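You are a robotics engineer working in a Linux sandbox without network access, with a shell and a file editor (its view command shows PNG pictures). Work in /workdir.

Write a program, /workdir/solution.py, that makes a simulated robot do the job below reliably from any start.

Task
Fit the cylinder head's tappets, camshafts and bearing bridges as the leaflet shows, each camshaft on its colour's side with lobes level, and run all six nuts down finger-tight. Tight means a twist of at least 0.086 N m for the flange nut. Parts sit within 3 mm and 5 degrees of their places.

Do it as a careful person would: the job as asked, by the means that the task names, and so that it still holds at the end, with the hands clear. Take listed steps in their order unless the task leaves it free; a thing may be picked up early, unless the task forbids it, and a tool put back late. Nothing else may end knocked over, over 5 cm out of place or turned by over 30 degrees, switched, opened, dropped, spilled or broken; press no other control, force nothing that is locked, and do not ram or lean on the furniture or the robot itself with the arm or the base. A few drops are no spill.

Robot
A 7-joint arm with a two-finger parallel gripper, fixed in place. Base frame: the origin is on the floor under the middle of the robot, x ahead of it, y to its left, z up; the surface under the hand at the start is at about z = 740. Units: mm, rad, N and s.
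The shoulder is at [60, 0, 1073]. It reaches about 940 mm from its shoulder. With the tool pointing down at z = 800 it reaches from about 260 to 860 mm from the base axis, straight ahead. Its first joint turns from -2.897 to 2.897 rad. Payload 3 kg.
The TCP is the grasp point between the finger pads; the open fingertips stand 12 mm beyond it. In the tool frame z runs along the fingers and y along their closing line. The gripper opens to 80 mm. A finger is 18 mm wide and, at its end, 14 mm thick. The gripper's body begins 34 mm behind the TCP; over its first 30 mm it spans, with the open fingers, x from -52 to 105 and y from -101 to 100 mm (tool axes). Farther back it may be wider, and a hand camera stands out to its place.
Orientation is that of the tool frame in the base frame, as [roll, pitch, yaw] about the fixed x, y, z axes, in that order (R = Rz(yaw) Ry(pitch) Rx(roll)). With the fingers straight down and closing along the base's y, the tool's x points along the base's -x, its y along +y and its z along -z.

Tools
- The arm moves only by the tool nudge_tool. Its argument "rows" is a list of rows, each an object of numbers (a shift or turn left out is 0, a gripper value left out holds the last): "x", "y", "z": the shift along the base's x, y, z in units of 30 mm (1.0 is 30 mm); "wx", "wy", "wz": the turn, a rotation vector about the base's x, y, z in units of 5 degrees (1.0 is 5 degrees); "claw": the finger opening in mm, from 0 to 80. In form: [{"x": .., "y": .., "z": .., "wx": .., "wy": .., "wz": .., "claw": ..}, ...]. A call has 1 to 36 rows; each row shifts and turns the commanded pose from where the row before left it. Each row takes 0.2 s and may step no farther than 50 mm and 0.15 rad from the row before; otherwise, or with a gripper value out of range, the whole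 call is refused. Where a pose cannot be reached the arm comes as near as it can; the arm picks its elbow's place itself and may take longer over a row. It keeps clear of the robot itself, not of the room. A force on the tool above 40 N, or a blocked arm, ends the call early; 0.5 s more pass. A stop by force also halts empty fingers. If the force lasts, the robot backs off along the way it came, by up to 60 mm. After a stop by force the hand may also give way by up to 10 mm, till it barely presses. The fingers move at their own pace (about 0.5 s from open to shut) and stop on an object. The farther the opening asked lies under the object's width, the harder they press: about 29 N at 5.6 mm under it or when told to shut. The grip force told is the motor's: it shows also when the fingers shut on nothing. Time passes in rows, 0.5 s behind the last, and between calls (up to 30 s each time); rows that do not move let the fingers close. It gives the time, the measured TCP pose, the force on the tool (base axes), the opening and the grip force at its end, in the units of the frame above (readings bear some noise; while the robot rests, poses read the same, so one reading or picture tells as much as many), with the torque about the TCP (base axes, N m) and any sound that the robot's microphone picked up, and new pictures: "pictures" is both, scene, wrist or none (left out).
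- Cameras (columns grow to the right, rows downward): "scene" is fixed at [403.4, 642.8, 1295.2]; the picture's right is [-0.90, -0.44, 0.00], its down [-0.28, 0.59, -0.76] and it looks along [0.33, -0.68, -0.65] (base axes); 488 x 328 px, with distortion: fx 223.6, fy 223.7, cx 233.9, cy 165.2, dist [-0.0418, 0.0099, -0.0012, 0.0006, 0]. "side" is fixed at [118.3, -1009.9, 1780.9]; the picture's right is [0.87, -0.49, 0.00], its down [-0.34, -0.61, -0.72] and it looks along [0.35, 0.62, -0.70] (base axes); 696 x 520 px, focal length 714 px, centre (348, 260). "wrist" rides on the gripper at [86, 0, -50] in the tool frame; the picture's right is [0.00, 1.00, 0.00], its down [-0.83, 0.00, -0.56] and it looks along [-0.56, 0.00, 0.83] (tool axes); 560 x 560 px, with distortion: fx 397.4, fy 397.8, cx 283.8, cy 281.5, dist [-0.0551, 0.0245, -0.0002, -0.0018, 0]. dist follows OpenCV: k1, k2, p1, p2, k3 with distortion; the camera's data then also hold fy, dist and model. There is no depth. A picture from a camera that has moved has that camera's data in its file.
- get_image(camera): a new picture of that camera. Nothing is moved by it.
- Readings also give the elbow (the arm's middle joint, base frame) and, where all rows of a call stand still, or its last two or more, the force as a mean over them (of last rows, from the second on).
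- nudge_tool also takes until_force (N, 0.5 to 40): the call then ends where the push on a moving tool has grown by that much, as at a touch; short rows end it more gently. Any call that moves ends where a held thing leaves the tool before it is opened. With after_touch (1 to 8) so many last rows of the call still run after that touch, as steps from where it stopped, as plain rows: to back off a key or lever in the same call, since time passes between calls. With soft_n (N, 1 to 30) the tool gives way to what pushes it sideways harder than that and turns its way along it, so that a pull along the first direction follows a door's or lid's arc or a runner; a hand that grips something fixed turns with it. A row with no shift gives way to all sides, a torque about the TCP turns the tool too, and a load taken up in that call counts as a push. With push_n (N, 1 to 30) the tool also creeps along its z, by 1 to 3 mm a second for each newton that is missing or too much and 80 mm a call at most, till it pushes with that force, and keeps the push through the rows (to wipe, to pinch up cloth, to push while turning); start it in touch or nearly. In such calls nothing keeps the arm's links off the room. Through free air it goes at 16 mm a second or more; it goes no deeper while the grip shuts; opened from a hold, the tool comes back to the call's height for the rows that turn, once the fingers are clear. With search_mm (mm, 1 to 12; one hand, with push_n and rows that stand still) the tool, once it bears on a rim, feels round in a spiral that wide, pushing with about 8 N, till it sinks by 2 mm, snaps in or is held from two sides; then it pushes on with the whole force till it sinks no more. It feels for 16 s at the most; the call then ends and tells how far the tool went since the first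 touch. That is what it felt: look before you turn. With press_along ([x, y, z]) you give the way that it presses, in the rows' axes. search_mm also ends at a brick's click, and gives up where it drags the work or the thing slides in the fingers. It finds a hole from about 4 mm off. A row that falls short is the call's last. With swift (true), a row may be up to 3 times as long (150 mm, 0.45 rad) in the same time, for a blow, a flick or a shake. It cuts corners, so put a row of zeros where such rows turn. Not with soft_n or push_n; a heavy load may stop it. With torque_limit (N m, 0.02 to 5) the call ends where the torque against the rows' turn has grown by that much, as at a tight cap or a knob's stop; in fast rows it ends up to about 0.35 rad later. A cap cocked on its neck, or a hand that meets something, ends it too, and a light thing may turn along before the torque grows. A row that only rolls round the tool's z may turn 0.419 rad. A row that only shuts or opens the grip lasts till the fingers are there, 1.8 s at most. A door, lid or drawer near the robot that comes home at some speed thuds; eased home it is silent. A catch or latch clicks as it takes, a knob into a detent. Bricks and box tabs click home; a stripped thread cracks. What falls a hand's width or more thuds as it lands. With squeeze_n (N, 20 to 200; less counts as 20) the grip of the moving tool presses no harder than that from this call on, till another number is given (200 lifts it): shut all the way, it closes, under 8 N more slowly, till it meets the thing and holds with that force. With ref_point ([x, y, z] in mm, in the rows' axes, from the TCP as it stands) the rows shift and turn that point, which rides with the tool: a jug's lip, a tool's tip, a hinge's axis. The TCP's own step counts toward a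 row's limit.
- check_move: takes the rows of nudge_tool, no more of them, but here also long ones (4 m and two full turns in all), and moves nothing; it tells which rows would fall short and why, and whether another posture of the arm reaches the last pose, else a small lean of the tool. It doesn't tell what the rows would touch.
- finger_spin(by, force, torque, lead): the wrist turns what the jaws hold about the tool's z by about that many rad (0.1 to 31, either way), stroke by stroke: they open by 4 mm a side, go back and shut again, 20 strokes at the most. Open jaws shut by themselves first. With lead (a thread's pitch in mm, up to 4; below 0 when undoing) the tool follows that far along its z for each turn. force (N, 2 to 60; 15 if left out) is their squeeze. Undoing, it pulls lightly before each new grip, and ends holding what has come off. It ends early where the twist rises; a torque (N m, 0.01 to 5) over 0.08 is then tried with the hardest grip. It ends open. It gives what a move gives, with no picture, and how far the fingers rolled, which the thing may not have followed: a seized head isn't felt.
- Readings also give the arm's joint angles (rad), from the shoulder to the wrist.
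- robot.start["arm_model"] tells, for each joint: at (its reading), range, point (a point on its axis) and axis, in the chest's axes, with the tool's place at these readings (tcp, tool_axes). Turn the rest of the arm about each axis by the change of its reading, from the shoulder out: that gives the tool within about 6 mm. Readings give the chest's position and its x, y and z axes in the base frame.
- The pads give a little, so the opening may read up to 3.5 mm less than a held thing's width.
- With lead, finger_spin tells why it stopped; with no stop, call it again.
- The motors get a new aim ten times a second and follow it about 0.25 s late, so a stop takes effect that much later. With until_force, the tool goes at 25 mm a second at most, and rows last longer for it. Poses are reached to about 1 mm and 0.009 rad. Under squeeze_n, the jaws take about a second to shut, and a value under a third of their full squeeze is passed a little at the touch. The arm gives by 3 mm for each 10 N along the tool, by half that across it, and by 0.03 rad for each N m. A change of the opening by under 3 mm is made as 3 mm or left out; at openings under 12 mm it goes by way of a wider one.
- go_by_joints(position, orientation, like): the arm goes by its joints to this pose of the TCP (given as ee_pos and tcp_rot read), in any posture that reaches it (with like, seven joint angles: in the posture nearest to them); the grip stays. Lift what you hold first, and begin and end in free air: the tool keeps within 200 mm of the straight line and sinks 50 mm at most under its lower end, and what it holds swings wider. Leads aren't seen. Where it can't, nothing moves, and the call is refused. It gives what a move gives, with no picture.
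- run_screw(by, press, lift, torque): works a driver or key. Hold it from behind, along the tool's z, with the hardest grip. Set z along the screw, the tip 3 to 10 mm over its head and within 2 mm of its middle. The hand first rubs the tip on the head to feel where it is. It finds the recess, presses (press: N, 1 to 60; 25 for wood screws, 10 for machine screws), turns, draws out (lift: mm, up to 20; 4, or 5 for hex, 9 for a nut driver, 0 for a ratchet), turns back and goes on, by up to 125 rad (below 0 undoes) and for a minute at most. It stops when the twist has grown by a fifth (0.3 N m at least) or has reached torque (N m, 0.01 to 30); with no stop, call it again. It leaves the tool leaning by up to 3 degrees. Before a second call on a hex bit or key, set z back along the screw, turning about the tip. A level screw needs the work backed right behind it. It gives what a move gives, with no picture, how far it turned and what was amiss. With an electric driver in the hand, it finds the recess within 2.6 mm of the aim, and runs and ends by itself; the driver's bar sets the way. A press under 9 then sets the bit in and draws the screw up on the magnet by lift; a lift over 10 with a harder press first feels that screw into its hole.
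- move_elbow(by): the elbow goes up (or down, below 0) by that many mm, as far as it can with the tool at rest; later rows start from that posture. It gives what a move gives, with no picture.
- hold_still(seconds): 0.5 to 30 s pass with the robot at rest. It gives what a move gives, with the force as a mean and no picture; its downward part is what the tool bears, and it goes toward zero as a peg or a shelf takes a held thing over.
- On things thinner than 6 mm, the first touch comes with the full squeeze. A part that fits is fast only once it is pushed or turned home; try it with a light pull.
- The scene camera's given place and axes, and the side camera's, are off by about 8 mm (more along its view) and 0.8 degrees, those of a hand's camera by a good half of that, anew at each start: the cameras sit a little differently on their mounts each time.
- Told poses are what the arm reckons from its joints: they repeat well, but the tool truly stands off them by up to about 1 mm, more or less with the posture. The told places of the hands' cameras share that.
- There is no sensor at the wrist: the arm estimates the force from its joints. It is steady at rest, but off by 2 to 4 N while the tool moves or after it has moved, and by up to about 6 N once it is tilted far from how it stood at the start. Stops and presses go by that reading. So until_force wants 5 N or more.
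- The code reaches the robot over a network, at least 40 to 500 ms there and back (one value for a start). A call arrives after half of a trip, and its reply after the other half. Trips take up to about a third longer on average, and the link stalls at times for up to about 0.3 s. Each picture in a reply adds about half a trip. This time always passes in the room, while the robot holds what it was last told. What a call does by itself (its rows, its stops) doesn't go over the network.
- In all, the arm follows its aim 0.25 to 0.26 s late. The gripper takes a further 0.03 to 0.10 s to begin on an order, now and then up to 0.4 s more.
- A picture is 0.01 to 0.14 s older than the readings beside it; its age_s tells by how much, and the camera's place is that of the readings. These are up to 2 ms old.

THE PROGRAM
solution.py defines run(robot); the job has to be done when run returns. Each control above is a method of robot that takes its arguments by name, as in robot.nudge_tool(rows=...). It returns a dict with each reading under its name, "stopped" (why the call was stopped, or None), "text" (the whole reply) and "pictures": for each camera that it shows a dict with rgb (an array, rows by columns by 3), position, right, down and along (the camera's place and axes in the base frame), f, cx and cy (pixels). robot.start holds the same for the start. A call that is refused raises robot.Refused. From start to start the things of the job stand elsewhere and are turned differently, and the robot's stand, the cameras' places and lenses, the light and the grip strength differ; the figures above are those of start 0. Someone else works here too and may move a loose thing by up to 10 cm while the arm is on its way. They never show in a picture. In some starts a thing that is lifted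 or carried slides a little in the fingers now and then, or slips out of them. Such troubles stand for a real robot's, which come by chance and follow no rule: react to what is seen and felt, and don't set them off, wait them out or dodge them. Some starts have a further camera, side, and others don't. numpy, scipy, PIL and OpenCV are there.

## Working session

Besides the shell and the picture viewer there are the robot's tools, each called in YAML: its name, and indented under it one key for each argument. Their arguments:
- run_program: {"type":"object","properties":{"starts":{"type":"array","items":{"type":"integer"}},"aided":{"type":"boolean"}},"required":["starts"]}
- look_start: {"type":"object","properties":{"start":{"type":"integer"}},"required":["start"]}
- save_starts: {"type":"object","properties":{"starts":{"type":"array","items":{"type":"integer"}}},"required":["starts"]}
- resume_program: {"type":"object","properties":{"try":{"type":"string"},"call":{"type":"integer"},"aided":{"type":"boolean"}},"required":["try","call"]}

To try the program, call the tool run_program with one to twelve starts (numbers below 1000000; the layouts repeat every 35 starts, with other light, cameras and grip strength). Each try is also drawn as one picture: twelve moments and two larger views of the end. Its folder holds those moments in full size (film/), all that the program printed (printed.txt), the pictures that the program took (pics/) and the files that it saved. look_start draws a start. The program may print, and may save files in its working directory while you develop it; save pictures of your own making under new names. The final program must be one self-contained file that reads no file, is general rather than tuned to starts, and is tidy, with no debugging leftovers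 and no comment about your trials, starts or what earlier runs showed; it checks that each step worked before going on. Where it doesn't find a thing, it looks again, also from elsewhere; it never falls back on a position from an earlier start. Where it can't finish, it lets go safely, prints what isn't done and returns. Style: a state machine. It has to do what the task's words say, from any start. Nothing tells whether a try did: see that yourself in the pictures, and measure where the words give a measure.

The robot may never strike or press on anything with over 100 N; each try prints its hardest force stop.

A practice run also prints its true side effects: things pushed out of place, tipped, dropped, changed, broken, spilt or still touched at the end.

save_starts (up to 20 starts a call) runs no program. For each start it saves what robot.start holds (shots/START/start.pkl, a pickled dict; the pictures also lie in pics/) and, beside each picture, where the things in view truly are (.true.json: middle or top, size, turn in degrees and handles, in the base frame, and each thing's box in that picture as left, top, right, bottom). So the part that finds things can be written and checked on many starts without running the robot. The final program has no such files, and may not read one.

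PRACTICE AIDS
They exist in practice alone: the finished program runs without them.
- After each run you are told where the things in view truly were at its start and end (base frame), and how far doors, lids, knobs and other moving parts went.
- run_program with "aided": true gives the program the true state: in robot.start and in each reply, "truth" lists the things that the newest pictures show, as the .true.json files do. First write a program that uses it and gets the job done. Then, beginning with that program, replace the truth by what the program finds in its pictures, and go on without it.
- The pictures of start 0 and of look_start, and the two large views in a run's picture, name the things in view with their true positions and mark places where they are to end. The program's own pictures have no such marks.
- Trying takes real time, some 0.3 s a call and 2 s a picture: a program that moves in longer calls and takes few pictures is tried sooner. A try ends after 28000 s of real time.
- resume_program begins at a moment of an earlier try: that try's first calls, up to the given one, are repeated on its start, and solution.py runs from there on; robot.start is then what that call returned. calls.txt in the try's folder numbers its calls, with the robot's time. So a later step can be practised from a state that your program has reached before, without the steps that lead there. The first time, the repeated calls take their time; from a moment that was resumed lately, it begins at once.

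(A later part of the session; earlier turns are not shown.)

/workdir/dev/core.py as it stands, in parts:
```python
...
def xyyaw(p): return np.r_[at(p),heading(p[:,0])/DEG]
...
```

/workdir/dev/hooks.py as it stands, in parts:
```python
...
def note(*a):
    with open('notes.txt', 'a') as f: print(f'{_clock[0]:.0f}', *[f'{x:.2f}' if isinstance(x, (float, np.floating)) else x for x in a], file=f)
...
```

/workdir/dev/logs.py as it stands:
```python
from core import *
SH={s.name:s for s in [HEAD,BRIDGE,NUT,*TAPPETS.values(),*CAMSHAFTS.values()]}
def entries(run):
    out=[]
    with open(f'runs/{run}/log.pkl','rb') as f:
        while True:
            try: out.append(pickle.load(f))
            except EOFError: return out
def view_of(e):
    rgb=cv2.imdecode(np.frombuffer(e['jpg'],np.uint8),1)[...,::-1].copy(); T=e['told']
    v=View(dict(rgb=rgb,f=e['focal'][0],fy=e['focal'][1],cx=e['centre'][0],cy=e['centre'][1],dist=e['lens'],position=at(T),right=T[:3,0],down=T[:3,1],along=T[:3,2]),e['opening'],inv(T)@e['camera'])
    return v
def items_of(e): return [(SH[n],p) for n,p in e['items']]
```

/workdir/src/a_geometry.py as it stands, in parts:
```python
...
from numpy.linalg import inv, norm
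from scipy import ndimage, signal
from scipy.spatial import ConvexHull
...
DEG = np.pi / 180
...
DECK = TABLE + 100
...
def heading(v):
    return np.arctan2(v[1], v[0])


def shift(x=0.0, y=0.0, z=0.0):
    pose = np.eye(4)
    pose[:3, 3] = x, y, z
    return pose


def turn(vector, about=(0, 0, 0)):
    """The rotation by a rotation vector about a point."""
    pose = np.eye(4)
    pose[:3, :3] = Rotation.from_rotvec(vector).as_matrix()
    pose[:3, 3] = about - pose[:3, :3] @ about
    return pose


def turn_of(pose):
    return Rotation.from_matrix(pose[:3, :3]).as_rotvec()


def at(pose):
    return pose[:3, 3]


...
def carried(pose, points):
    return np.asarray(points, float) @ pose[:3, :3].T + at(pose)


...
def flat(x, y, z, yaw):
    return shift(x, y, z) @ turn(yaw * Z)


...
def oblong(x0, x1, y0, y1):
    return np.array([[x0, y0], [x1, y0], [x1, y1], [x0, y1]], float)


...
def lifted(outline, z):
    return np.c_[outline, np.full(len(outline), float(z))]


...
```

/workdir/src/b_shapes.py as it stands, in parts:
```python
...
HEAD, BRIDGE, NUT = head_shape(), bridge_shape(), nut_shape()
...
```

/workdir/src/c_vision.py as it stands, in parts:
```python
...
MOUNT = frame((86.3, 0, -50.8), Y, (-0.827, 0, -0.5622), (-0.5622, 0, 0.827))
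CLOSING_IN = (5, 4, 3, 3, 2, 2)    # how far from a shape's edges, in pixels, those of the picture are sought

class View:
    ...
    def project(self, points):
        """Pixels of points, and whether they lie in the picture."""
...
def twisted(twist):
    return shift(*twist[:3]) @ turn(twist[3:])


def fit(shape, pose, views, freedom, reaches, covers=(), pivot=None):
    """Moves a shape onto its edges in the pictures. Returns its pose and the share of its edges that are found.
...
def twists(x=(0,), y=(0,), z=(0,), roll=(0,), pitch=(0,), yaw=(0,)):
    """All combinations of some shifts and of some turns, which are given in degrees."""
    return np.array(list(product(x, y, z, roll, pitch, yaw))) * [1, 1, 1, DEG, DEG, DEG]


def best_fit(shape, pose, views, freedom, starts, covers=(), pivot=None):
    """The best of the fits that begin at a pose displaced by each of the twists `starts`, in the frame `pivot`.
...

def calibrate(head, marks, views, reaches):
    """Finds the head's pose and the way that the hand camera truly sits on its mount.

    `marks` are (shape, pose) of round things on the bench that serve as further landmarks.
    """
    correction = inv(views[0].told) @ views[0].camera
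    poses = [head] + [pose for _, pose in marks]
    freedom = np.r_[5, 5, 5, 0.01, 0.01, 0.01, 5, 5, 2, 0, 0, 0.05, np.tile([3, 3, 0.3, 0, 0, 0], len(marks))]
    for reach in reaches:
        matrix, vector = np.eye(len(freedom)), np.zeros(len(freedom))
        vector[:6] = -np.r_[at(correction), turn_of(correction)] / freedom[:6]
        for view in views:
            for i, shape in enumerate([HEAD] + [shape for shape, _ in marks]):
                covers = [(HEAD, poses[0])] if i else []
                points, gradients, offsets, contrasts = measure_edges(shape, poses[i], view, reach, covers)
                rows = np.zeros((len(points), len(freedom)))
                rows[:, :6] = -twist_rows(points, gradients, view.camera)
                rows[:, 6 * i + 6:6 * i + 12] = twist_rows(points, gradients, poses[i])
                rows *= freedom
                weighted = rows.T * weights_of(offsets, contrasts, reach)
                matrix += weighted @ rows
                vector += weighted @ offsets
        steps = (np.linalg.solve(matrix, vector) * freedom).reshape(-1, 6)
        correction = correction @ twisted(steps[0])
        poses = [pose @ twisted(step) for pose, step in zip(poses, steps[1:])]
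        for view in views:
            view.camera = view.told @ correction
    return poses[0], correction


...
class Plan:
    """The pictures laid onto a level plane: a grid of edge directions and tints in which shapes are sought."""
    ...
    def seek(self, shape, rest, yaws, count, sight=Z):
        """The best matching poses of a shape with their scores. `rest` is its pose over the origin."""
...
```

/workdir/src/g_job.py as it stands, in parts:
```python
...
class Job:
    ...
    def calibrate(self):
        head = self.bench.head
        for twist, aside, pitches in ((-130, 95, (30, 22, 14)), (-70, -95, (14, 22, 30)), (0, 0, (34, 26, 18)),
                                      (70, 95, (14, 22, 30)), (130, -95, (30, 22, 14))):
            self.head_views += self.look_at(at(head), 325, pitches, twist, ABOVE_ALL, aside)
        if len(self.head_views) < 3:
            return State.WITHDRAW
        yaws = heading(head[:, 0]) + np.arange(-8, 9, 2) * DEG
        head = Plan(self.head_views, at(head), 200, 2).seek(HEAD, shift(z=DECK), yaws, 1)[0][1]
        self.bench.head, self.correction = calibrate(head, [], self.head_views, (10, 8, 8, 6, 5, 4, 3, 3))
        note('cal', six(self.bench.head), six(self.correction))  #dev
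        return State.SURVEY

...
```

View /workdir/pics/a.png

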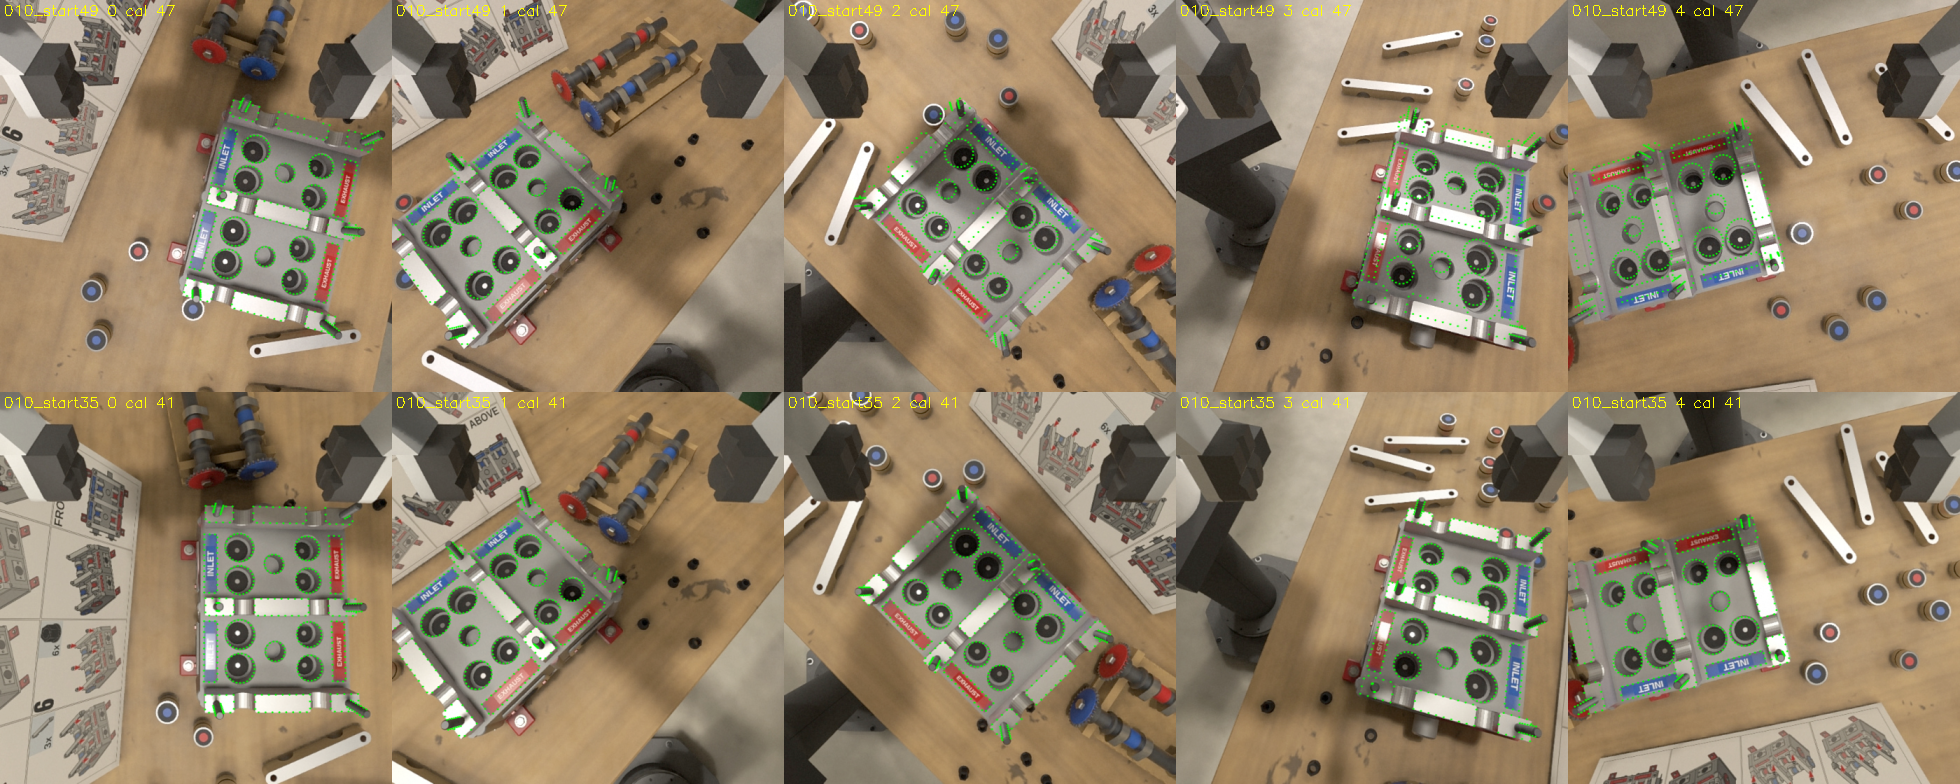

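```bash
cd /workdir; python3 - <<'E'
s=open('src/c_vision.py').read()
s=s.replace('''def calibrate(head, marks, views, reaches):
    """Finds the head's pose and the way that the hand camera truly sits on its mount.
''','''def reconcile(head, views):
    """Finds the head in each picture by itself. Then shifts it and the camera's mount so that the pictures agree."""
    marks = lifted(oblong(-80, 80, -60, 60), 10)
    yaws = heading(head[:, 0]) + np.arange(-8, 9, 2) * DEG
    sightings = []
    for view in views:
        pose = Plan([view], at(head), 200, 2).seek(HEAD, shift(z=DECK), yaws, 1)[0][1]
        pose = fit(HEAD, pose, [view], (4, 4, 6, 0.01, 0.01, 0.02), (6, 6, 5, 4, 3, 3, 2))[0]
        sightings.append(view.project(carried(pose, marks))[0])

    def misfit(values):
        mount, moved = (values * np.r_[MOUNT_PLAY, HEAD_PLAY]).reshape(2, 6)
        for view in views:
            view.camera = view.told @ twisted(mount)
        shown = [view.project(carried(head @ twisted(moved), marks))[0] for view in views]
        return np.r_[np.ravel(shown) - np.ravel(sightings), 0.5 * values]

    values = optimize.least_squares(misfit, np.zeros(12), loss='soft_l1').x
    misfit(values)
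    return head @ twisted(values[6:] * HEAD_PLAY)


def calibrate(head, marks, views, reaches):
    """Refines the head's pose and the way that the hand camera truly sits on its mount.
''')
s=s.replace("np.r_[5, 5, 5, 0.01, 0.01, 0.01, 5, 5, 2, 0, 0, 0.05, np.tile(","np.r_[MOUNT_PLAY, HEAD_PLAY, np.tile(")
s=s.replace("CLOSING_IN = ","MOUNT_PLAY, HEAD_PLAY = (5, 5, 5, 0.01, 0.01, 0.01), (8, 8, 2, 0, 0, 0.05)\nCLOSING_IN = ")
open('src/c_vision.py','w').write(s)
s=open('src/a_geometry.py').read()
s=s.replace("import ndimage, signal","import ndimage, optimize, signal")
open('src/a_geometry.py','w').write(s)
s=open('src/g_job.py').read()
a=s.index("        yaws = heading(head[:, 0]) + np.arange(-8"); b=s.index("        note('cal'")
s=s[:a]+"        self.bench.head, self.correction = calibrate(reconcile(head, self.head_views), [], self.head_views, CLOSING_IN)\n"+s[b:]
open('src/g_job.py','w').write(s)
E
cat > dev/t_cal2.py <<'E'
from logs import *
import glob
def truth(head):
    yaw=round(heading(head[:,0])/(45*DEG))*45*DEG; loc=carried(turn(-yaw*Z),at(head)); loc[:2]=np.round(loc[:2]/25)*25; loc[2]=840
    return flat(*carried(turn(yaw*Z),loc),yaw)
if __name__=='__main__':
  for run in sorted(r.split('/')[1] for g in sys.argv[1:] for r in glob.glob(f'runs/{g}')):
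    E=entries(run); cal=[view_of(e) for e in E if e['tag']=='cal']; sv=[view_of(e) for e in E if e['tag']=='survey'][:6]
    T=truth(E[0]['items'][0][1])
    for v in cal+sv: v.camera=v.told
    t=time.time(); h=reconcile(T@flat(6,-5,0,2*DEG),cal); C=inv(cal[0].told)@cal[0].camera; o=[xyyaw(inv(T)@h)]
    h,C=calibrate(h,[],cal,CLOSING_IN); o.append(xyyaw(inv(T)@h))
    for v in sv: v.camera=v.told@C
    marks=[(SH[n],p) for n,p in [e for e in E if e['tag']=='survey'][0]['items'] if 'tappet' in n]
    marks=[(sh,best_fit(sh,shift(*at(p)[:2],at(h)[2]-87),sv,(3,3,0,0,0,0),twists(x=(0,-4,4),y=(0,-4,4)))[0]) for sh,p in marks]
    h2,C2=calibrate(h,marks,cal+sv,(6,5,4,3,3,2,2,2,1.5)); o.append(xyyaw(inv(T)@h2))
    print(run,*o,at(C2),turn_of(C2)/DEG,np.array([fit(HEAD,h2,[v],np.zeros(6),[2])[1] for v in cal]),f'{time.time()-t:.0f}s')
E
python3 dev/t_cal2.py '009_*' '010_*'
```

```text
009_start0 [ 0.4  -0.38  0.47 -0.1 ] [ 0.42 -0.39  0.45 -0.11] [ 0.4  -0.42  0.47  0.04] [0.46 1.01 5.78] [0.44 0.3  0.4 ] [0.7  0.74 0.68 0.75 0.67] 7s
009_start13 [-0.15 -0.26  0.57 -0.04] [-0.1  -0.28  0.5  -0.07] [-0.08 -0.29  0.48 -0.02] [-2.18 -2.49  5.31] [ 0.03 -0.04 -0.13] [0.73 0.8  0.67 0.76 0.72] 7s
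010_start35 [ 0.06 -0.99  0.75  0.1 ] [ 0.09 -0.96  0.59  0.07] [ 0.05 -0.96 -0.22  0.2 ] [3.12 2.82 7.95] [-0.16 -0.13 -0.37] [0.72 0.73 0.56 0.69 0.63] 6s
010_start49 [0.49 0.02 0.68 0.07] [0.51 0.02 0.71 0.07] [0.52 0.02 0.67 0.08] [2.36 6.22 5.27] [-0.18 -0.51  0.26] [0.73 0.78 0.7  0.73 0.71] 6s
010_start63 [-0.59 -0.42  0.3  -0.03] [-0.52 -0.45  0.43 -0.05] [-0.57 -0.45  0.39  0.02] [ 1.24  1.46 -4.89] [-0.1   0.38 -0.09] [0.62 0.75 0.65 0.71 0.64] 5s
010_start65 [ 0.13  0.5   0.38 -0.11] [ 0.16  0.48  0.4  -0.12] [ 0.19  0.48  0.36 -0.11] [2.34 3.75 1.02] [ 0.18 -0.43  0.34] [0.61 0.71 0.62 0.65 0.61] 6s
```

```bash
cd /workdir && ls && wc -l src/*.py && cat build.py && cat dev/hooks.py && cat src/a_geometry.py src/b_shapes.py
```

```text
all.txt
build.py
dev
n
pics
runs
shots
solution.py
src
start0
  168 src/a_geometry.py
  117 src/b_shapes.py
  316 src/c_vision.py
  215 src/d_arm.py
  133 src/e_kinds.py
  209 src/f_bench.py
  345 src/g_job.py
 1503 total
import sys, glob, re
dev = len(sys.argv) > 1
text = ''.join(open(f).read().rstrip('\n') + '\n\n\n' for f in sorted(glob.glob('/workdir/src/[a-y]_*.py'))).rstrip('\n') + '\n'
if dev:
    text += open('/workdir/dev/hooks.py').read() + f'LAST_STEP = {sys.argv[1]}\n' + ''.join(open(f).read() for f in sys.argv[2:])
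else:
    text = ''.join(l for l in text.splitlines(True) if not l.rstrip().endswith('#dev'))
compile(text, 'solution.py', 'exec')
open('/workdir/solution.py', 'w').write(text)
print(len(text.splitlines()), 'lines')


import pickle, time as _time
np.set_printoptions(precision=1, suppress=True, linewidth=250)
_clock = [0.0]
def watch(robot):
    for name in ('nudge_tool', 'finger_spin', 'hold_still', 'move_elbow'):
        def wrapped(f=getattr(robot, name), **k):
            r = f(**k); _clock[0] = r.get('time', _clock[0])
            if r.get('stopped') and 'as much as was asked' not in r['stopped']: note('STOP', r['stopped'][:160], r['ee_pos'], r['force'])
            if 'heard' in r['text'] or 'sound' in r['text']: note('SOUND', [l for l in r['text'].split('\n') if 'heard' in l or 'sound' in l])
            return r
        try: setattr(robot, name, wrapped)
        except Exception as e: print('no wrap', e)
def six(p): return str(at(p).round(1)) + str((turn_of(p) / DEG).round(1))
def note(*a):
    with open('notes.txt', 'a') as f: print(f'{_clock[0]:.0f}', *[f'{x:.2f}' if isinstance(x, (float, np.floating)) else x for x in a], file=f)
_kept = [0]
def keep(tag, view, items, **extra):
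    d = dict(tag=tag, t=_clock[0], jpg=cv2.imencode('.jpg', view.rgb[..., ::-1], [1, 97, cv2.IMWRITE_JPEG_SAMPLING_FACTOR, cv2.IMWRITE_JPEG_SAMPLING_FACTOR_444])[1].tobytes(), focal=view.focal, centre=view.centre, lens=view.lens, told=view.told, camera=view.camera,
             opening=view.opening, items=[(it[0].name, it[1]) for it in items], **extra)
    with open('log.pkl', 'ab') as f: pickle.dump(d, f)
    note('  #', _kept[0], tag); _kept[0] += 1
def inventory(bench):
    for kind in KINDS:
        ps = [p for p in bench.loose if p.kind is kind]
        if ps or bench.wanted(kind): note('  have', kind.name, bench.wanted(kind), ' '.join(f'{at(inv(bench.head) @ p.pose)[:2].round()}{p.score:.2f}' for p in ps))
"""Fits a cylinder head's tappets, camshafts, bearing bridges and nuts.

Units are mm, rad, N and s. Poses are 4 x 4 matrices. In the head's frame x runs along the
camshafts away from the sprockets, y towards the inlet side and z up from the deck.
"""
from dataclasses import dataclass, field
from enum import Enum, auto
from functools import cache
from itertools import product

import cv2
import numpy as np
from numpy.linalg import inv, norm
from scipy import ndimage, optimize, signal
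from scipy.spatial import ConvexHull
from scipy.spatial.transform import Rotation

X, Y, Z = np.eye(3)
DEG = np.pi / 180
TABLE = 740.0
DECK = TABLE + 100


# ---------------------------------------------------------------- geometry

def unit(v):
    return v / (norm(v, axis=-1, keepdims=True) + 1e-12)


def wrap(angle, period=2 * np.pi):
    return (angle + period / 2) % period - period / 2


def heading(v):
    return np.arctan2(v[1], v[0])


def shift(x=0.0, y=0.0, z=0.0):
    pose = np.eye(4)
    pose[:3, 3] = x, y, z
    return pose


def turn(vector, about=(0, 0, 0)):
    """The rotation by a rotation vector about a point."""
    pose = np.eye(4)
    pose[:3, :3] = Rotation.from_rotvec(vector).as_matrix()
    pose[:3, 3] = about - pose[:3, :3] @ about
    return pose


def turn_of(pose):
    return Rotation.from_matrix(pose[:3, :3]).as_rotvec()


def at(pose):
    return pose[:3, 3]


def alike(pose, other, distance, angle):
    return norm(at(pose) - at(other)) < distance and norm(turn_of(pose @ inv(other))) < angle


def carried(pose, points):
    return np.asarray(points, float) @ pose[:3, :3].T + at(pose)


def frame(position, x_axis, y_axis, z_axis):
    axes = Rotation.from_matrix(np.array([x_axis, y_axis, z_axis], float).T)
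    return shift(*position) @ turn(axes.as_rotvec())


def flat(x, y, z, yaw):
    return shift(x, y, z) @ turn(yaw * Z)


def ring(radius, x=0.0, y=0.0, corners=48):
    angles = np.arange(corners) * 2 * np.pi / corners
    return np.c_[x + radius * np.cos(angles), y + radius * np.sin(angles)]


def oblong(x0, x1, y0, y1):
    return np.array([[x0, y0], [x1, y0], [x1, y1], [x0, y1]], float)


def hull(*outlines):
    points = np.concatenate(outlines)
    return points[ConvexHull(points).vertices]


def lifted(outline, z):
    return np.c_[outline, np.full(len(outline), float(z))]


def trace(corners, pitch, closed=True):
    """Points with their tangents along a polyline, as an array of n x 2 x 3."""
    corners = np.r_[corners, corners[:1]] if closed else np.asarray(corners)
    sides = np.diff(corners, axis=0)
    ends = np.cumsum(norm(sides, axis=1))
    count = max(2, int(ends[-1] / pitch))
    runs = (np.arange(count) + 0.5) * ends[-1] / count
    side = np.searchsorted(ends, runs)
    tangents = unit(sides[side])
    return np.stack([corners[side + 1] - tangents * (ends[side] - runs)[:, None], tangents], 1)


def traced_in(pose, curve):
    return np.stack([carried(pose, curve[:, 0]), curve[:, 1] @ pose[:3, :3].T], 1)


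class Prism:
    """A convex outline (anticlockwise) drawn out from z0 to z1 of its own frame."""

    def __init__(self, outline, z0, z1, pose=np.eye(4)):
        self.outline, self.z0, self.z1, self.pose = outline, z0, z1, pose
        self.corners = carried(pose, np.r_[lifted(outline, z0), lifted(outline, z1)])
        self.inverse = inv(pose)
        self.faces = self.outward(outline)
        coarse = outline[::1 + len(outline) // 25]
        sides = self.outward(coarse)
        self.normals = np.r_[lifted(sides, 0), [Z, -Z]]
        self.offsets = np.r_[(sides * coarse).sum(1), z1, -z0]

    @staticmethod
    def outward(outline):
        sides = np.roll(outline, -1, 0) - outline
        return unit(np.c_[sides[:, 1], -sides[:, 0]])

    def rim(self, z, pitch):
        return traced_in(self.pose, trace(lifted(self.outline, z), pitch))

    def flanks(self, eye, pitch):
        """The lines along the prism that bound it as seen from the eye."""
        facing = (self.faces * (carried(self.inverse, eye)[:2] - self.outline)).sum(1) > 0
        lines = [trace([[*corner, self.z0 + 0.7], [*corner, self.z1 - 0.7]], pitch, False)
                 for corner in self.outline[facing != np.roll(facing, 1)]]
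        return [traced_in(self.pose, line) for line in lines]

    def hides(self, points, eye, grown=-0.2):
        points, eye = carried(self.inverse, points), carried(self.inverse, eye)
        room = self.offsets + grown - points @ self.normals.T
        rate = (eye - points) @ self.normals.T
        rate[np.abs(rate) < 1e-9] = 1e-9
        enters = np.where(rate < 0, room / rate, 0).max(1)
        leaves = np.where(rate > 0, room / rate, 1).min(1)
        return leaves > np.maximum(enters, 0)


def block(x0, x1, y0, y1, z0, z1):
    return Prism(oblong(x0, x1, y0, y1), z0, z1)


def corners_of(solids, pose):
    return [carried(pose, solid.corners) for solid in solids]


def skin(solids, pitch):
    """Points all over the surfaces of solids."""
    points = []
    for solid in solids:
        rim = np.r_[trace(lifted(solid.outline, 0), pitch)[:, 0, :2], solid.outline[::1 + len(solid.outline) // 9]]
        layers = [lifted(rim, z) for z in np.linspace(solid.z0, solid.z1, 2 + int((solid.z1 - solid.z0) / pitch))]
        grid = np.mgrid[tuple(slice(low, high, pitch) for low, high in zip(rim.min(0), rim.max(0)))].reshape(2, -1).T
        inside = grid[np.all(grid @ solid.normals[:-2, :2].T < solid.offsets[:-2], 1)]
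        points.append(carried(solid.pose, np.concatenate(layers + [lifted(inside, solid.z0), lifted(inside, solid.z1)])))
    return np.concatenate(points)


# ---------------------------------------------------------------- the things' shapes

class Shape:
    """A thing's solids, the edges that show on it and spots of known tint, in its own frame."""

    def __init__(self, name, solids, curves, rounds=(), spots=None, pitch=2.0):
        self.name, self.solids, self.rounds, self.pitch = name, solids, rounds, pitch
        self.curves = np.concatenate(curves)
        self.spots = spots or {}
        self.corners = np.concatenate([solid.corners for solid in solids])
        self.radius = norm(self.corners, axis=1).max()
        self.skin = skin(solids, 8)

    def hides(self, points, eye, grown=-0.2):
        return np.any([solid.hides(points, eye, grown) for solid in self.solids], 0)

    def edges(self, eye):
        flanks = [line for solid in self.rounds for line in solid.flanks(eye, self.pitch)]
        edges = np.concatenate([self.curves] + flanks)
        return edges[~self.hides(edges[:, 0], eye)]


def circle(radius, z, pitch, x=0.0, y=0.0):
    return trace(lifted(ring(radius, x, y), z), pitch)


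def dots(radius, z, x=0.0, y=0.0):
    return lifted(ring(radius, x, y, 10), z)


WALLS = (-100, 0, 100)
WALL_TOP = 24
BORES = (-69, -31, 31, 69)
SIDES = {'blue': 40, 'red': -40}
STUDS = (-69, 69)
STUD_TOP = 55.5
BUCKET = {'blue': 16.0, 'red': 14.0}
ALONG_X, ALONG_Y = frame((0, 0, 0), Y, Z, X), frame((0, 0, 0), Z, X, Y)


def head_shape():
    studs = [Prism(ring(3.95, x, y), WALL_TOP, STUD_TOP) for x in WALLS for y in STUDS]
    walls = [block(x - 9, x + 9, y0, y1, 0, WALL_TOP)
             for x in WALLS for y0, y1 in ((-81, -51), (-29, 29), (51, 81))]
    saddles = [block(x - 9, x + 9, -51, 51, 0, 13) for x in WALLS]
    body = [block(-109, 109, -85, 85, -100, -1.2), block(109, 135, -14, 14, -70, -35),
            block(-100, 100, -92, 92, -80, -25), block(-112, 112, -88, 88, -100, -90),
            block(-110, -72, -116, 116, -100, -90), block(72, 110, -116, 116, -100, -90)]
    curves = [wall.rim(WALL_TOP, 7) for wall in walls]
    curves += [circle(11.2, 0, 4, x) for x in (-50, 50)]
    spots = {'dark': []}
    for colour, y in SIDES.items():
        curves += [circle(BUCKET[colour] + 0.5, -1.1, 4, x, y) for x in BORES]
        spots['dark'] += [dots(8, 0, x, y) for x in BORES]
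        label = np.sign(y) * 73.45
        curves += [trace(lifted(oblong(x - 34, x + 34, label - 7.5, label + 7.5), 0.3), 6) for x in (-50, 50)]
        spots[colour] = [np.array([[x, label + dy, 0] for x in (-78, -72, -28, -22, 22, 28, 72, 78)
                                   for dy in (-4, 4)])]
    return Shape('head', studs + walls + saddles + body, curves, studs, spots, 4)


def tappet_shape(colour):
    radius = BUCKET[colour]
    body = Prism(ring(radius), -13, 13)
    curves = [circle(6, 13.3, 1.5), circle(radius - 2.7, 13.3, 1.8), circle(radius, -2, 3), circle(radius, 1.6, 3)]
    spots = {colour: [dots(3.5, 13.3)], 'grey': [dots(radius - 4.8, 13.3)]}
    return Shape(colour + ' tappet', [body], curves, [body], spots, 3)


def camshaft_shape(colour):
    def length(outline, x0, x1):
        return Prism(outline, x0, x1, ALONG_X)

    shaft = length(ring(11), -111.3, 112.5)
    collar, hub = length(ring(16), -88.6, -85), length(ring(16), -128, -111.3)
    sprocket = length(ring(28.5), -132, -127)
    lobes = [length(hull(ring(15), ring(6, np.sign(x) * 17, 0, 24)), x - 6, x + 6) for x in BORES]
    curves = [solid.rim(end, 4) for solid in lobes + [collar] for end in (solid.z0, solid.z1)]
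    curves += [hub.rim(hub.z1, 4), shaft.rim(shaft.z1, 4)]
    curves += [traced_in(ALONG_X, circle(11.1, x, 4)) for x in (-58, -42, 42, 58)]
    spots = {colour: [carried(ALONG_X, dots(11.2, x)) for x in (-54, -50, -46, 46, 50, 54)]}
    return Shape(colour + ' camshaft', [shaft, collar, hub, sprocket] + lobes, curves,
                 [shaft, hub] + lobes, spots, 3.5)


def bridge_shape():
    body = Prism(hull(ring(9, 0, -71, 32), ring(9, 0, 71, 32)), -11, 11)
    curves = [body.rim(11, 3)] + [circle(4.6, 11, 1.2, 0, y) for y in STUDS]
    spots = {'grey': [np.array([[x, y, 11] for x in (-5, 5) for y in range(-60, 61, 10)])]}
    return Shape('bridge', [body], curves, (), spots)


def nut_shape():
    hexagon, flange = Prism(ring(7.55, corners=6), -4.5, 6), Prism(ring(8.45), -6, -4.5)
    curves = [hexagon.rim(6, 1.2), circle(4.25, 6, 1.5), flange.rim(-6, 1.5)]
    spots = {'dark': [dots(5.5, 6), dots(2, 6)], 'wood': [dots(15, -6)]}
    return Shape('nut', [hexagon, flange], curves, [hexagon], spots, 1.5)


def hand_shape(opening):
    half = opening / 2
    fingers = [Prism(hull(oblong(s * half, s * (half + 14), -9, 12), oblong(s * (half + 8), s * (half + 27), -40, -34)),
                     -9.5, 9.5, ALONG_X) for s in (-1, 1)]
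    body = [Prism(hull(oblong(-40, -34, -21, 21), oblong(-105, -85, -32, 32)), -102, 102, ALONG_Y),
            Prism(hull([(-51, 96), (-68, 121), (-93, 104), (-76, 78)]), -22, 22, ALONG_Y),
            Prism(hull([(-68, 90), (-82, 96), (-114, 35), (-98, 30)]), -8, 8, ALONG_Y), block(-53, -28, -22, 22, -92, -52)]
    wrist = [Prism(hull(ring(46, corners=12), oblong(-38, 38, -118, 0)), -160, -104), Prism(ring(52, corners=12), -270, -160)]
    return fingers, body, wrist


HEAD, BRIDGE, NUT = head_shape(), bridge_shape(), nut_shape()
TAPPETS = {colour: tappet_shape(colour) for colour in SIDES}
CAMSHAFTS = {colour: camshaft_shape(colour) for colour in SIDES}
HEAD_BULK = block(-110, 110, -88, 88, -100, WALL_TOP + 2).corners
RACK = [block(-114, 112, -26, 26, -42, -30)] + [block(x - 8, x + 8, -26, 26, -42, -1) for x in (-101, 100)]
```

```bash
cd /workdir && cat src/c_vision.py
```

```text
# ---------------------------------------------------------------- vision

MOUNT = frame((86.3, 0, -50.8), Y, (-0.827, 0, -0.5622), (-0.5622, 0, 0.827))
MOUNT_PLAY, HEAD_PLAY = (5, 5, 5, 0.01, 0.01, 0.01), (8, 8, 2, 0, 0, 0.05)
CLOSING_IN = (5, 4, 3, 3, 2, 2)    # how far from a shape's edges, in pixels, those of the picture are sought


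class View:
    """One picture with its camera; for the hand's camera also the tool's pose and the fingers."""

    def __init__(self, picture, opening=None, correction=np.eye(4)):
        self.rgb = picture['rgb']
        self.tones = cv2.GaussianBlur(np.sqrt(self.rgb.astype(np.float32) + 8) * 16, (0, 0), 0.6)
        self.focal = np.array([picture['f'], picture.get('fy', picture['f'])])
        self.centre = np.array([picture['cx'], picture['cy']])
        self.lens = np.array(picture.get('dist', [0] * 5), float)
        self.told = frame(picture['position'], picture['right'], picture['down'], picture['along'])
        self.camera = self.told @ correction
        self.tool = self.told @ inv(MOUNT)
        self.opening = opening  #dev
        self.fingers = self.silhouette(corners_of(hand_shape(opening)[0], self.tool) if opening is not None else ())

    def project(self, points):
        """Pixels of points, and whether they lie in the picture."""
        local = (points - at(self.camera)) @ self.camera[:3, :3]
        x, y = (np.clip(local[..., i] / np.maximum(local[..., 2], 1), -1.5, 1.5) for i in (0, 1))
        k1, k2, p1, p2, k3 = self.lens
        r = x * x + y * y
        gain = 1 + r * (k1 + r * (k2 + r * k3))
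        pixels = np.stack([x * gain + 2 * p1 * x * y + p2 * (r + 2 * x * x),
                           y * gain + 2 * p2 * x * y + p1 * (r + 2 * y * y)], -1) * self.focal + self.centre
        size = np.array(self.rgb.shape[1::-1])
        return pixels, (local[..., 2] > 10) & np.all((pixels > 3) & (pixels < size - 4), -1)

    def silhouette(self, bodies):
        """A mask of the pixels that show convex bodies, which are given by their corners."""
        mask = np.zeros(self.rgb.shape[:2], np.uint8)
        for corners in bodies:
            outline = cv2.convexHull(self.project(corners)[0].astype(np.int32))
            cv2.fillConvexPoly(mask, outline, 1)
            cv2.polylines(mask, [outline], True, 1, 7)
        return mask

    def blinded(self, pixels, blinds=()):
        """Which pixels show the fingers, or one of the convex bodies `blinds`."""
        return self.sample(self.fingers | self.silhouette(blinds) if blinds else self.fingers, pixels) > 0

    def shows(self, points, covers=()):
        """Which points are in the picture, and hidden neither by the fingers nor by (shape, pose) covers."""
        pixels, shown = self.project(points)
        shown &= ~self.blinded(pixels)
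        for shape, pose in covers:
            if shown.any():
                back = inv(pose)
                shown[shown] = ~shape.hides(carried(back, points[shown]), carried(back, at(self.camera)), 0.3)
        return shown

    @staticmethod
    def sample(image, pixels):
        where = [pixels[..., 1], pixels[..., 0]]
        if image.ndim == 2:
            return ndimage.map_coordinates(image, where, order=0, mode='nearest')
        return np.stack([ndimage.map_coordinates(image[..., i], where, order=1, mode='nearest') for i in range(3)], -1)

    def edge_offsets(self, pixels, normals, reach):
        """Along each normal, the offset in pixels of the likeliest edge within reach, and its contrast."""
        steps = np.arange(-reach - 1, reach + 1.01, 0.5)
        profile = self.sample(self.tones, pixels[:, None] + steps[None, :, None] * normals[:, None])
        slope = norm(profile[:, 2:] - profile[:, :-2], axis=2) / np.sqrt(3)
        peak = (slope[:, 1:-1] >= slope[:, :-2]) & (slope[:, 1:-1] > slope[:, 2:])
        merit = peak * slope[:, 1:-1] * np.exp(-(steps[2:-2] / reach) ** 2)
        best, rows = merit.argmax(1) + 1, np.arange(len(pixels))
        before, top, after = (slope[rows, best + i] for i in (-1, 0, 1))
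        offsets = steps[best + 1] + 0.25 * (before - after) / np.minimum(before - 2 * top + after, -1e-6)
        return offsets, np.where(merit.max(1) > 0, top, 0)


def measure_edges(shape, pose, view, reach, covers):
    """Compares a shape's edges with a picture: points, pixels per mm across them, offsets and contrasts."""
    edges = traced_in(pose, shape.edges(carried(inv(pose), at(view.camera))))
    edges = edges[view.shows(edges[:, 0], covers)]
    points = edges[:, 0]
    pixels = view.project(points)[0]
    jacobian = np.stack([view.project(points + 0.05 * axis)[0] - pixels for axis in (X, Y, Z)], -1) / 0.05
    tangents = unit(np.einsum('nij,nj->ni', jacobian, edges[:, 1]))
    normals = np.c_[-tangents[:, 1], tangents[:, 0]]
    offsets, contrasts = view.edge_offsets(pixels, normals, reach)
    return points, np.einsum('ni,nij->nj', normals, jacobian), offsets, contrasts


def weights_of(offsets, contrasts, reach):
    return (contrasts > 4) * np.minimum(contrasts / 16, 1) / (1 + (offsets / max(0.4, reach / 4)) ** 2)


def twist_rows(points, gradients, pose):
    """How the edge offsets change with a shift and a turn in the axes of a pose."""
    moments = np.cross(points - at(pose), gradients)
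    return np.c_[gradients @ pose[:3, :3], moments @ pose[:3, :3]]


def twisted(twist):
    return shift(*twist[:3]) @ turn(twist[3:])


def fit(shape, pose, views, freedom, reaches, covers=(), pivot=None):
    """Moves a shape onto its edges in the pictures. Returns its pose and the share of its edges that are found.

    `freedom` gives how far each of the three shifts and three turns may be expected to go (0 holds it),
    in the frame `pivot`, which is the shape's own by default.
    """
    freedom, gone = np.asarray(freedom, float), np.zeros(6)
    pivot = pose if pivot is None else pivot
    riding = inv(pivot) @ pose
    found = np.zeros(0)
    for reach in reaches:
        points, gradients, offsets, contrasts = (np.concatenate(column) for column in zip(
            *(measure_edges(shape, pivot @ riding, view, reach, covers) for view in views)))
        rows = twist_rows(points, gradients, pivot) * freedom
        weighted = rows.T * weights_of(offsets, contrasts, reach)
        step = np.linalg.solve(weighted @ rows + 2 * np.eye(6), weighted @ offsets - 2 * gone)
        gone += step
        pivot = pivot @ twisted(step * freedom)
        slack = 0.5 + 0.15 * norm(gradients, axis=1)
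        found = (np.abs(offsets - rows @ step) < slack) * np.clip(contrasts / 4 - 0.7, 0, 1)
    return pivot @ riding, found.sum() / max(len(found), 0.25 * len(shape.curves))


def twists(x=(0,), y=(0,), z=(0,), roll=(0,), pitch=(0,), yaw=(0,)):
    """All combinations of some shifts and of some turns, which are given in degrees."""
    return np.array(list(product(x, y, z, roll, pitch, yaw))) * [1, 1, 1, DEG, DEG, DEG]


def best_fit(shape, pose, views, freedom, starts, covers=(), pivot=None):
    """The best of the fits that begin at a pose displaced by each of the twists `starts`, in the frame `pivot`.

    Of fits that are about as good, the one that is displaced the least is taken.
    """
    pivot = pose if pivot is None else pivot

    def tried(start, reaches):
        found, quality = fit(shape, start, views, freedom, reaches, covers, start @ inv(pose) @ pivot)
        change = inv(pivot) @ found @ inv(pose) @ pivot
        return quality - 0.004 * norm(at(change)) - 0.15 * norm(turn_of(change)[:2]), found, quality

    rough = sorted((tried(pivot @ twisted(start) @ inv(pivot) @ pose, (7, 5, 3)) for start in starts), key=lambda r: -r[0])
    return max((tried(found, CLOSING_IN) for _, found, _ in rough[:4]), key=lambda r: r[0])[1:]


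def reconcile(head, views):
    """Finds the head in each picture by itself. Then shifts it and the camera's mount so that the pictures agree."""
    marks = lifted(oblong(-80, 80, -60, 60), 10)
    yaws = heading(head[:, 0]) + np.arange(-8, 9, 2) * DEG
    sightings = []
    for view in views:
        pose = Plan([view], at(head), 200, 2).seek(HEAD, shift(z=DECK), yaws, 1)[0][1]
        pose = fit(HEAD, pose, [view], (4, 4, 6, 0.01, 0.01, 0.02), (6, 6, 5, 4, 3, 3, 2))[0]
        sightings.append(view.project(carried(pose, marks))[0])

    def misfit(values):
        mount, moved = (values * np.r_[MOUNT_PLAY, HEAD_PLAY]).reshape(2, 6)
        for view in views:
            view.camera = view.told @ twisted(mount)
        shown = [view.project(carried(head @ twisted(moved), marks))[0] for view in views]
        return np.r_[np.ravel(shown) - np.ravel(sightings), 0.5 * values]

    values = optimize.least_squares(misfit, np.zeros(12), loss='soft_l1').x
    misfit(values)
    return head @ twisted(values[6:] * HEAD_PLAY)


def calibrate(head, marks, views, reaches):
    """Refines the head's pose and the way that the hand camera truly sits on its mount.

    `marks` are (shape, pose) of round things on the bench that serve as further landmarks.
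    """
    correction = inv(views[0].told) @ views[0].camera
    poses = [head] + [pose for _, pose in marks]
    freedom = np.r_[MOUNT_PLAY, HEAD_PLAY, np.tile([3, 3, 0.3, 0, 0, 0], len(marks))]
    for reach in reaches:
        matrix, vector = np.eye(len(freedom)), np.zeros(len(freedom))
        vector[:6] = -np.r_[at(correction), turn_of(correction)] / freedom[:6]
        for view in views:
            for i, shape in enumerate([HEAD] + [shape for shape, _ in marks]):
                covers = [(HEAD, poses[0])] if i else []
                points, gradients, offsets, contrasts = measure_edges(shape, poses[i], view, reach, covers)
                rows = np.zeros((len(points), len(freedom)))
                rows[:, :6] = -twist_rows(points, gradients, view.camera)
                rows[:, 6 * i + 6:6 * i + 12] = twist_rows(points, gradients, poses[i])
                rows *= freedom
                weighted = rows.T * weights_of(offsets, contrasts, reach)
                matrix += weighted @ rows
                vector += weighted @ offsets
        steps = (np.linalg.solve(matrix, vector) * freedom).reshape(-1, 6)
        correction = correction @ twisted(steps[0])
        poses = [pose @ twisted(step) for pose, step in zip(poses, steps[1:])]
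        for view in views:
            view.camera = view.told @ correction
    return poses[0], correction


def tints(rgb, ground):
    """How far colours are blue, red, grey, wooden and dark against the ground's brightness, from 0 to 1."""
    r, g, b = np.moveaxis(rgb.astype(np.float32) + 6, -1, 0)
    return {'blue': np.clip(((b - r) / (b + r) - 0.08) / 0.15, 0, 1),
            'red': np.clip(((r - g) / (r + g) - 0.7 * np.abs(g - b) / (g + b) - 0.08) / 0.15, 0, 1),
            'grey': np.clip((0.28 - (r - b) / (r + b)) / 0.12, 0, 1),
            'wood': np.clip(((r - b) / (r + b) - 0.12) / 0.1, 0, 1),
            'dark': np.clip((0.75 - g / (ground + 6)) / 0.3, 0, 1)}


class Plan:
    """The pictures laid onto a level plane: a grid of edge directions and tints in which shapes are sought."""

    def __init__(self, views, centre, half, step, blinds=()):
        self.step, self.z = step, centre[2]
        self.origin = np.array(centre[:2]) - half
        self.eye = np.mean([at(view.camera) for view in views], 0)
        run = np.arange(0, 2 * half, step)
        self.points = np.stack(np.broadcast_arrays(
            self.origin[0] + run[:, None], self.origin[1] + run[None, :], self.z), -1)
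        self.seen, self.layers = np.zeros(self.points.shape[:2]), {}
        for view in views:
            self.add(view, blinds)
        self.layers = {name: layer / np.maximum(self.seen, 1) for name, layer in self.layers.items()}

    def add(self, view, blinds):
        pixels, shown = view.project(self.points)
        shown &= ~view.blinded(pixels, blinds)
        if shown.sum() < 50:
            return
        pixels = pixels.astype(np.float32)
        spread = np.median(norm(np.diff(pixels, axis=0), axis=-1)[shown[1:]])
        rgb, tones = (cv2.remap(cv2.GaussianBlur(image, (0, 0), 0.3 + 0.35 * spread), pixels, None, cv2.INTER_LINEAR)
                      for image in (view.rgb, view.tones))
        slope = np.gradient(tones, axis=0) + 1j * np.gradient(tones, axis=1)
        energy = ndimage.gaussian_filter((np.abs(slope) ** 2).mean(-1), 0.7)
        floor = 6 + 4 * np.median(energy[shown])
        ground = ndimage.grey_closing(ndimage.uniform_filter(rgb[..., 1].astype(np.float32), 3), int(36 / self.step))
        layers = tints(rgb, ground)
        layers['edge'] = ndimage.gaussian_filter((slope ** 2).mean(-1), 0.7) / (energy + floor)
        for name, layer in layers.items():
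            self.layers[name] = self.layers.get(name, 0) + layer * shown
        self.seen += shown

    def covers(self, point, radius):
        """Whether the pictures show all the plane round a point."""
        cells = np.rint((point[:2] + ring(radius, corners=8) - self.origin) / self.step).astype(int)
        return bool(np.all((cells >= 0) & (cells < len(self.seen))) and self.seen[tuple(cells.T)].all())

    def match(self, shape, pose, sight):
        """How well a shape, posed relative to the plane and seen along `sight`, matches at each cell."""
        size = int((shape.radius + 12) * 1.5 / self.step)

        def stamp(points, values):
            cells = np.rint((points - points[:, 2:] * sight / sight[2])[:, :2] / self.step).astype(int)
            kernel = np.zeros((2 * size + 1,) * 2, type(values.flat[0]))
            np.add.at(kernel, tuple(np.clip(size - cells, 0, 2 * size).T), values / len(values))
            return kernel

        eye = carried(inv(pose), 1e4 * sight)
        edges = traced_in(pose, shape.edges(eye))
        tangents = edges[:, 1] - edges[:, 1, 2:] * sight / sight[2]
        kernel = stamp(edges[:, 0], -np.exp(-2j * heading(tangents.T)))
        score = signal.fftconvolve(self.layers['edge'], kernel, 'same').real
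        for tint, spots in shape.spots.items():
            spots = np.concatenate(spots)
            spots = carried(pose, spots[~shape.hides(spots, eye)])
            if len(spots):
                kernel = stamp(spots, np.full(len(spots), 0.7 / len(shape.spots)))
                score = score + signal.fftconvolve(self.layers[tint], kernel, 'same')
        return score

    def seek(self, shape, rest, yaws, count, sight=Z):
        """The best matching poses of a shape with their scores. `rest` is its pose over the origin."""
        if not self.layers:
            return []
        scores = np.array([self.match(shape, flat(0, 0, -self.z, yaw) @ rest, sight).astype(np.float32) for yaw in yaws])
        best = scores.max(0)
        peaks = np.argwhere(best == ndimage.maximum_filter(best, int(14 / self.step)))
        peaks = peaks[np.argsort(-best[tuple(peaks.T)])[:count]]
        return [(best[i, j], flat(*self.points[i, j, :2], 0, yaws[scores[:, i, j].argmax()]) @ rest) for i, j in peaks]


def other_things(views, head):
    """The leaflet and whatever else stands behind the head, as solids in the head's frame: where no wood shows."""
    grid = np.moveaxis(np.mgrid[-750:750:6, 120:520:6], 0, -1).astype(float)
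    points = carried(head, np.concatenate([grid, np.full_like(grid[..., :1], -98)], -1))
    warmths = []
    for view in views:
        r, g, b = np.moveaxis(cv2.GaussianBlur(view.rgb, (0, 0), 1.5).astype(np.float32) + 3, -1, 0)
        warmths.append((r - b) / (r + b) * (r < 1.7 * g))
    wood = np.percentile(warmths, 70)
    seen, bare = np.zeros((2,) + grid.shape[:2], bool)
    for view, warmth in zip(views, warmths):
        pixels, shown = view.project(points)
        shown &= ~view.blinded(pixels, [carried(head, HEAD_BULK)])
        wooden = cv2.morphologyEx((warmth > 0.75 * wood).astype(np.uint8), cv2.MORPH_OPEN, np.ones((13, 13)))
        bare |= shown & (view.sample(wooden, pixels) > 0)
        seen |= shown
    labels, count = ndimage.label(ndimage.binary_opening(seen & ~bare, np.ones((9, 9))))
    solids = []
    for mask in (labels == label for label in range(1, count + 1)):
        front = np.array([grid[i, mask[i].argmax()] for i in np.flatnonzero(mask.any(1))])
        if np.ptp(front[:, 0]) < 250 or np.median(front[:, 1]) > 380:
            solids.append(Prism(hull(grid[mask]), -100, 40))
            continue
        gap = len(front) // 3
        slope = np.median((front[gap:, 1] - front[:-gap, 1]) / (front[gap:, 0] - front[:-gap, 0]))
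        foot = flat(0, np.median(front[:, 1] - slope * front[:, 0]) - 9, -100, np.arctan(slope))
        along = carried(inv(foot), lifted(front, -100))
        along = along[np.abs(along[:, 1]) < 30, 0]
        solids += [Prism(oblong(along.min() - 8, along.max() + 8, height * np.tan(30 * DEG), 260), 0, height + 18, foot)
                   for height in range(0, 270, 18)]
    return solids
```

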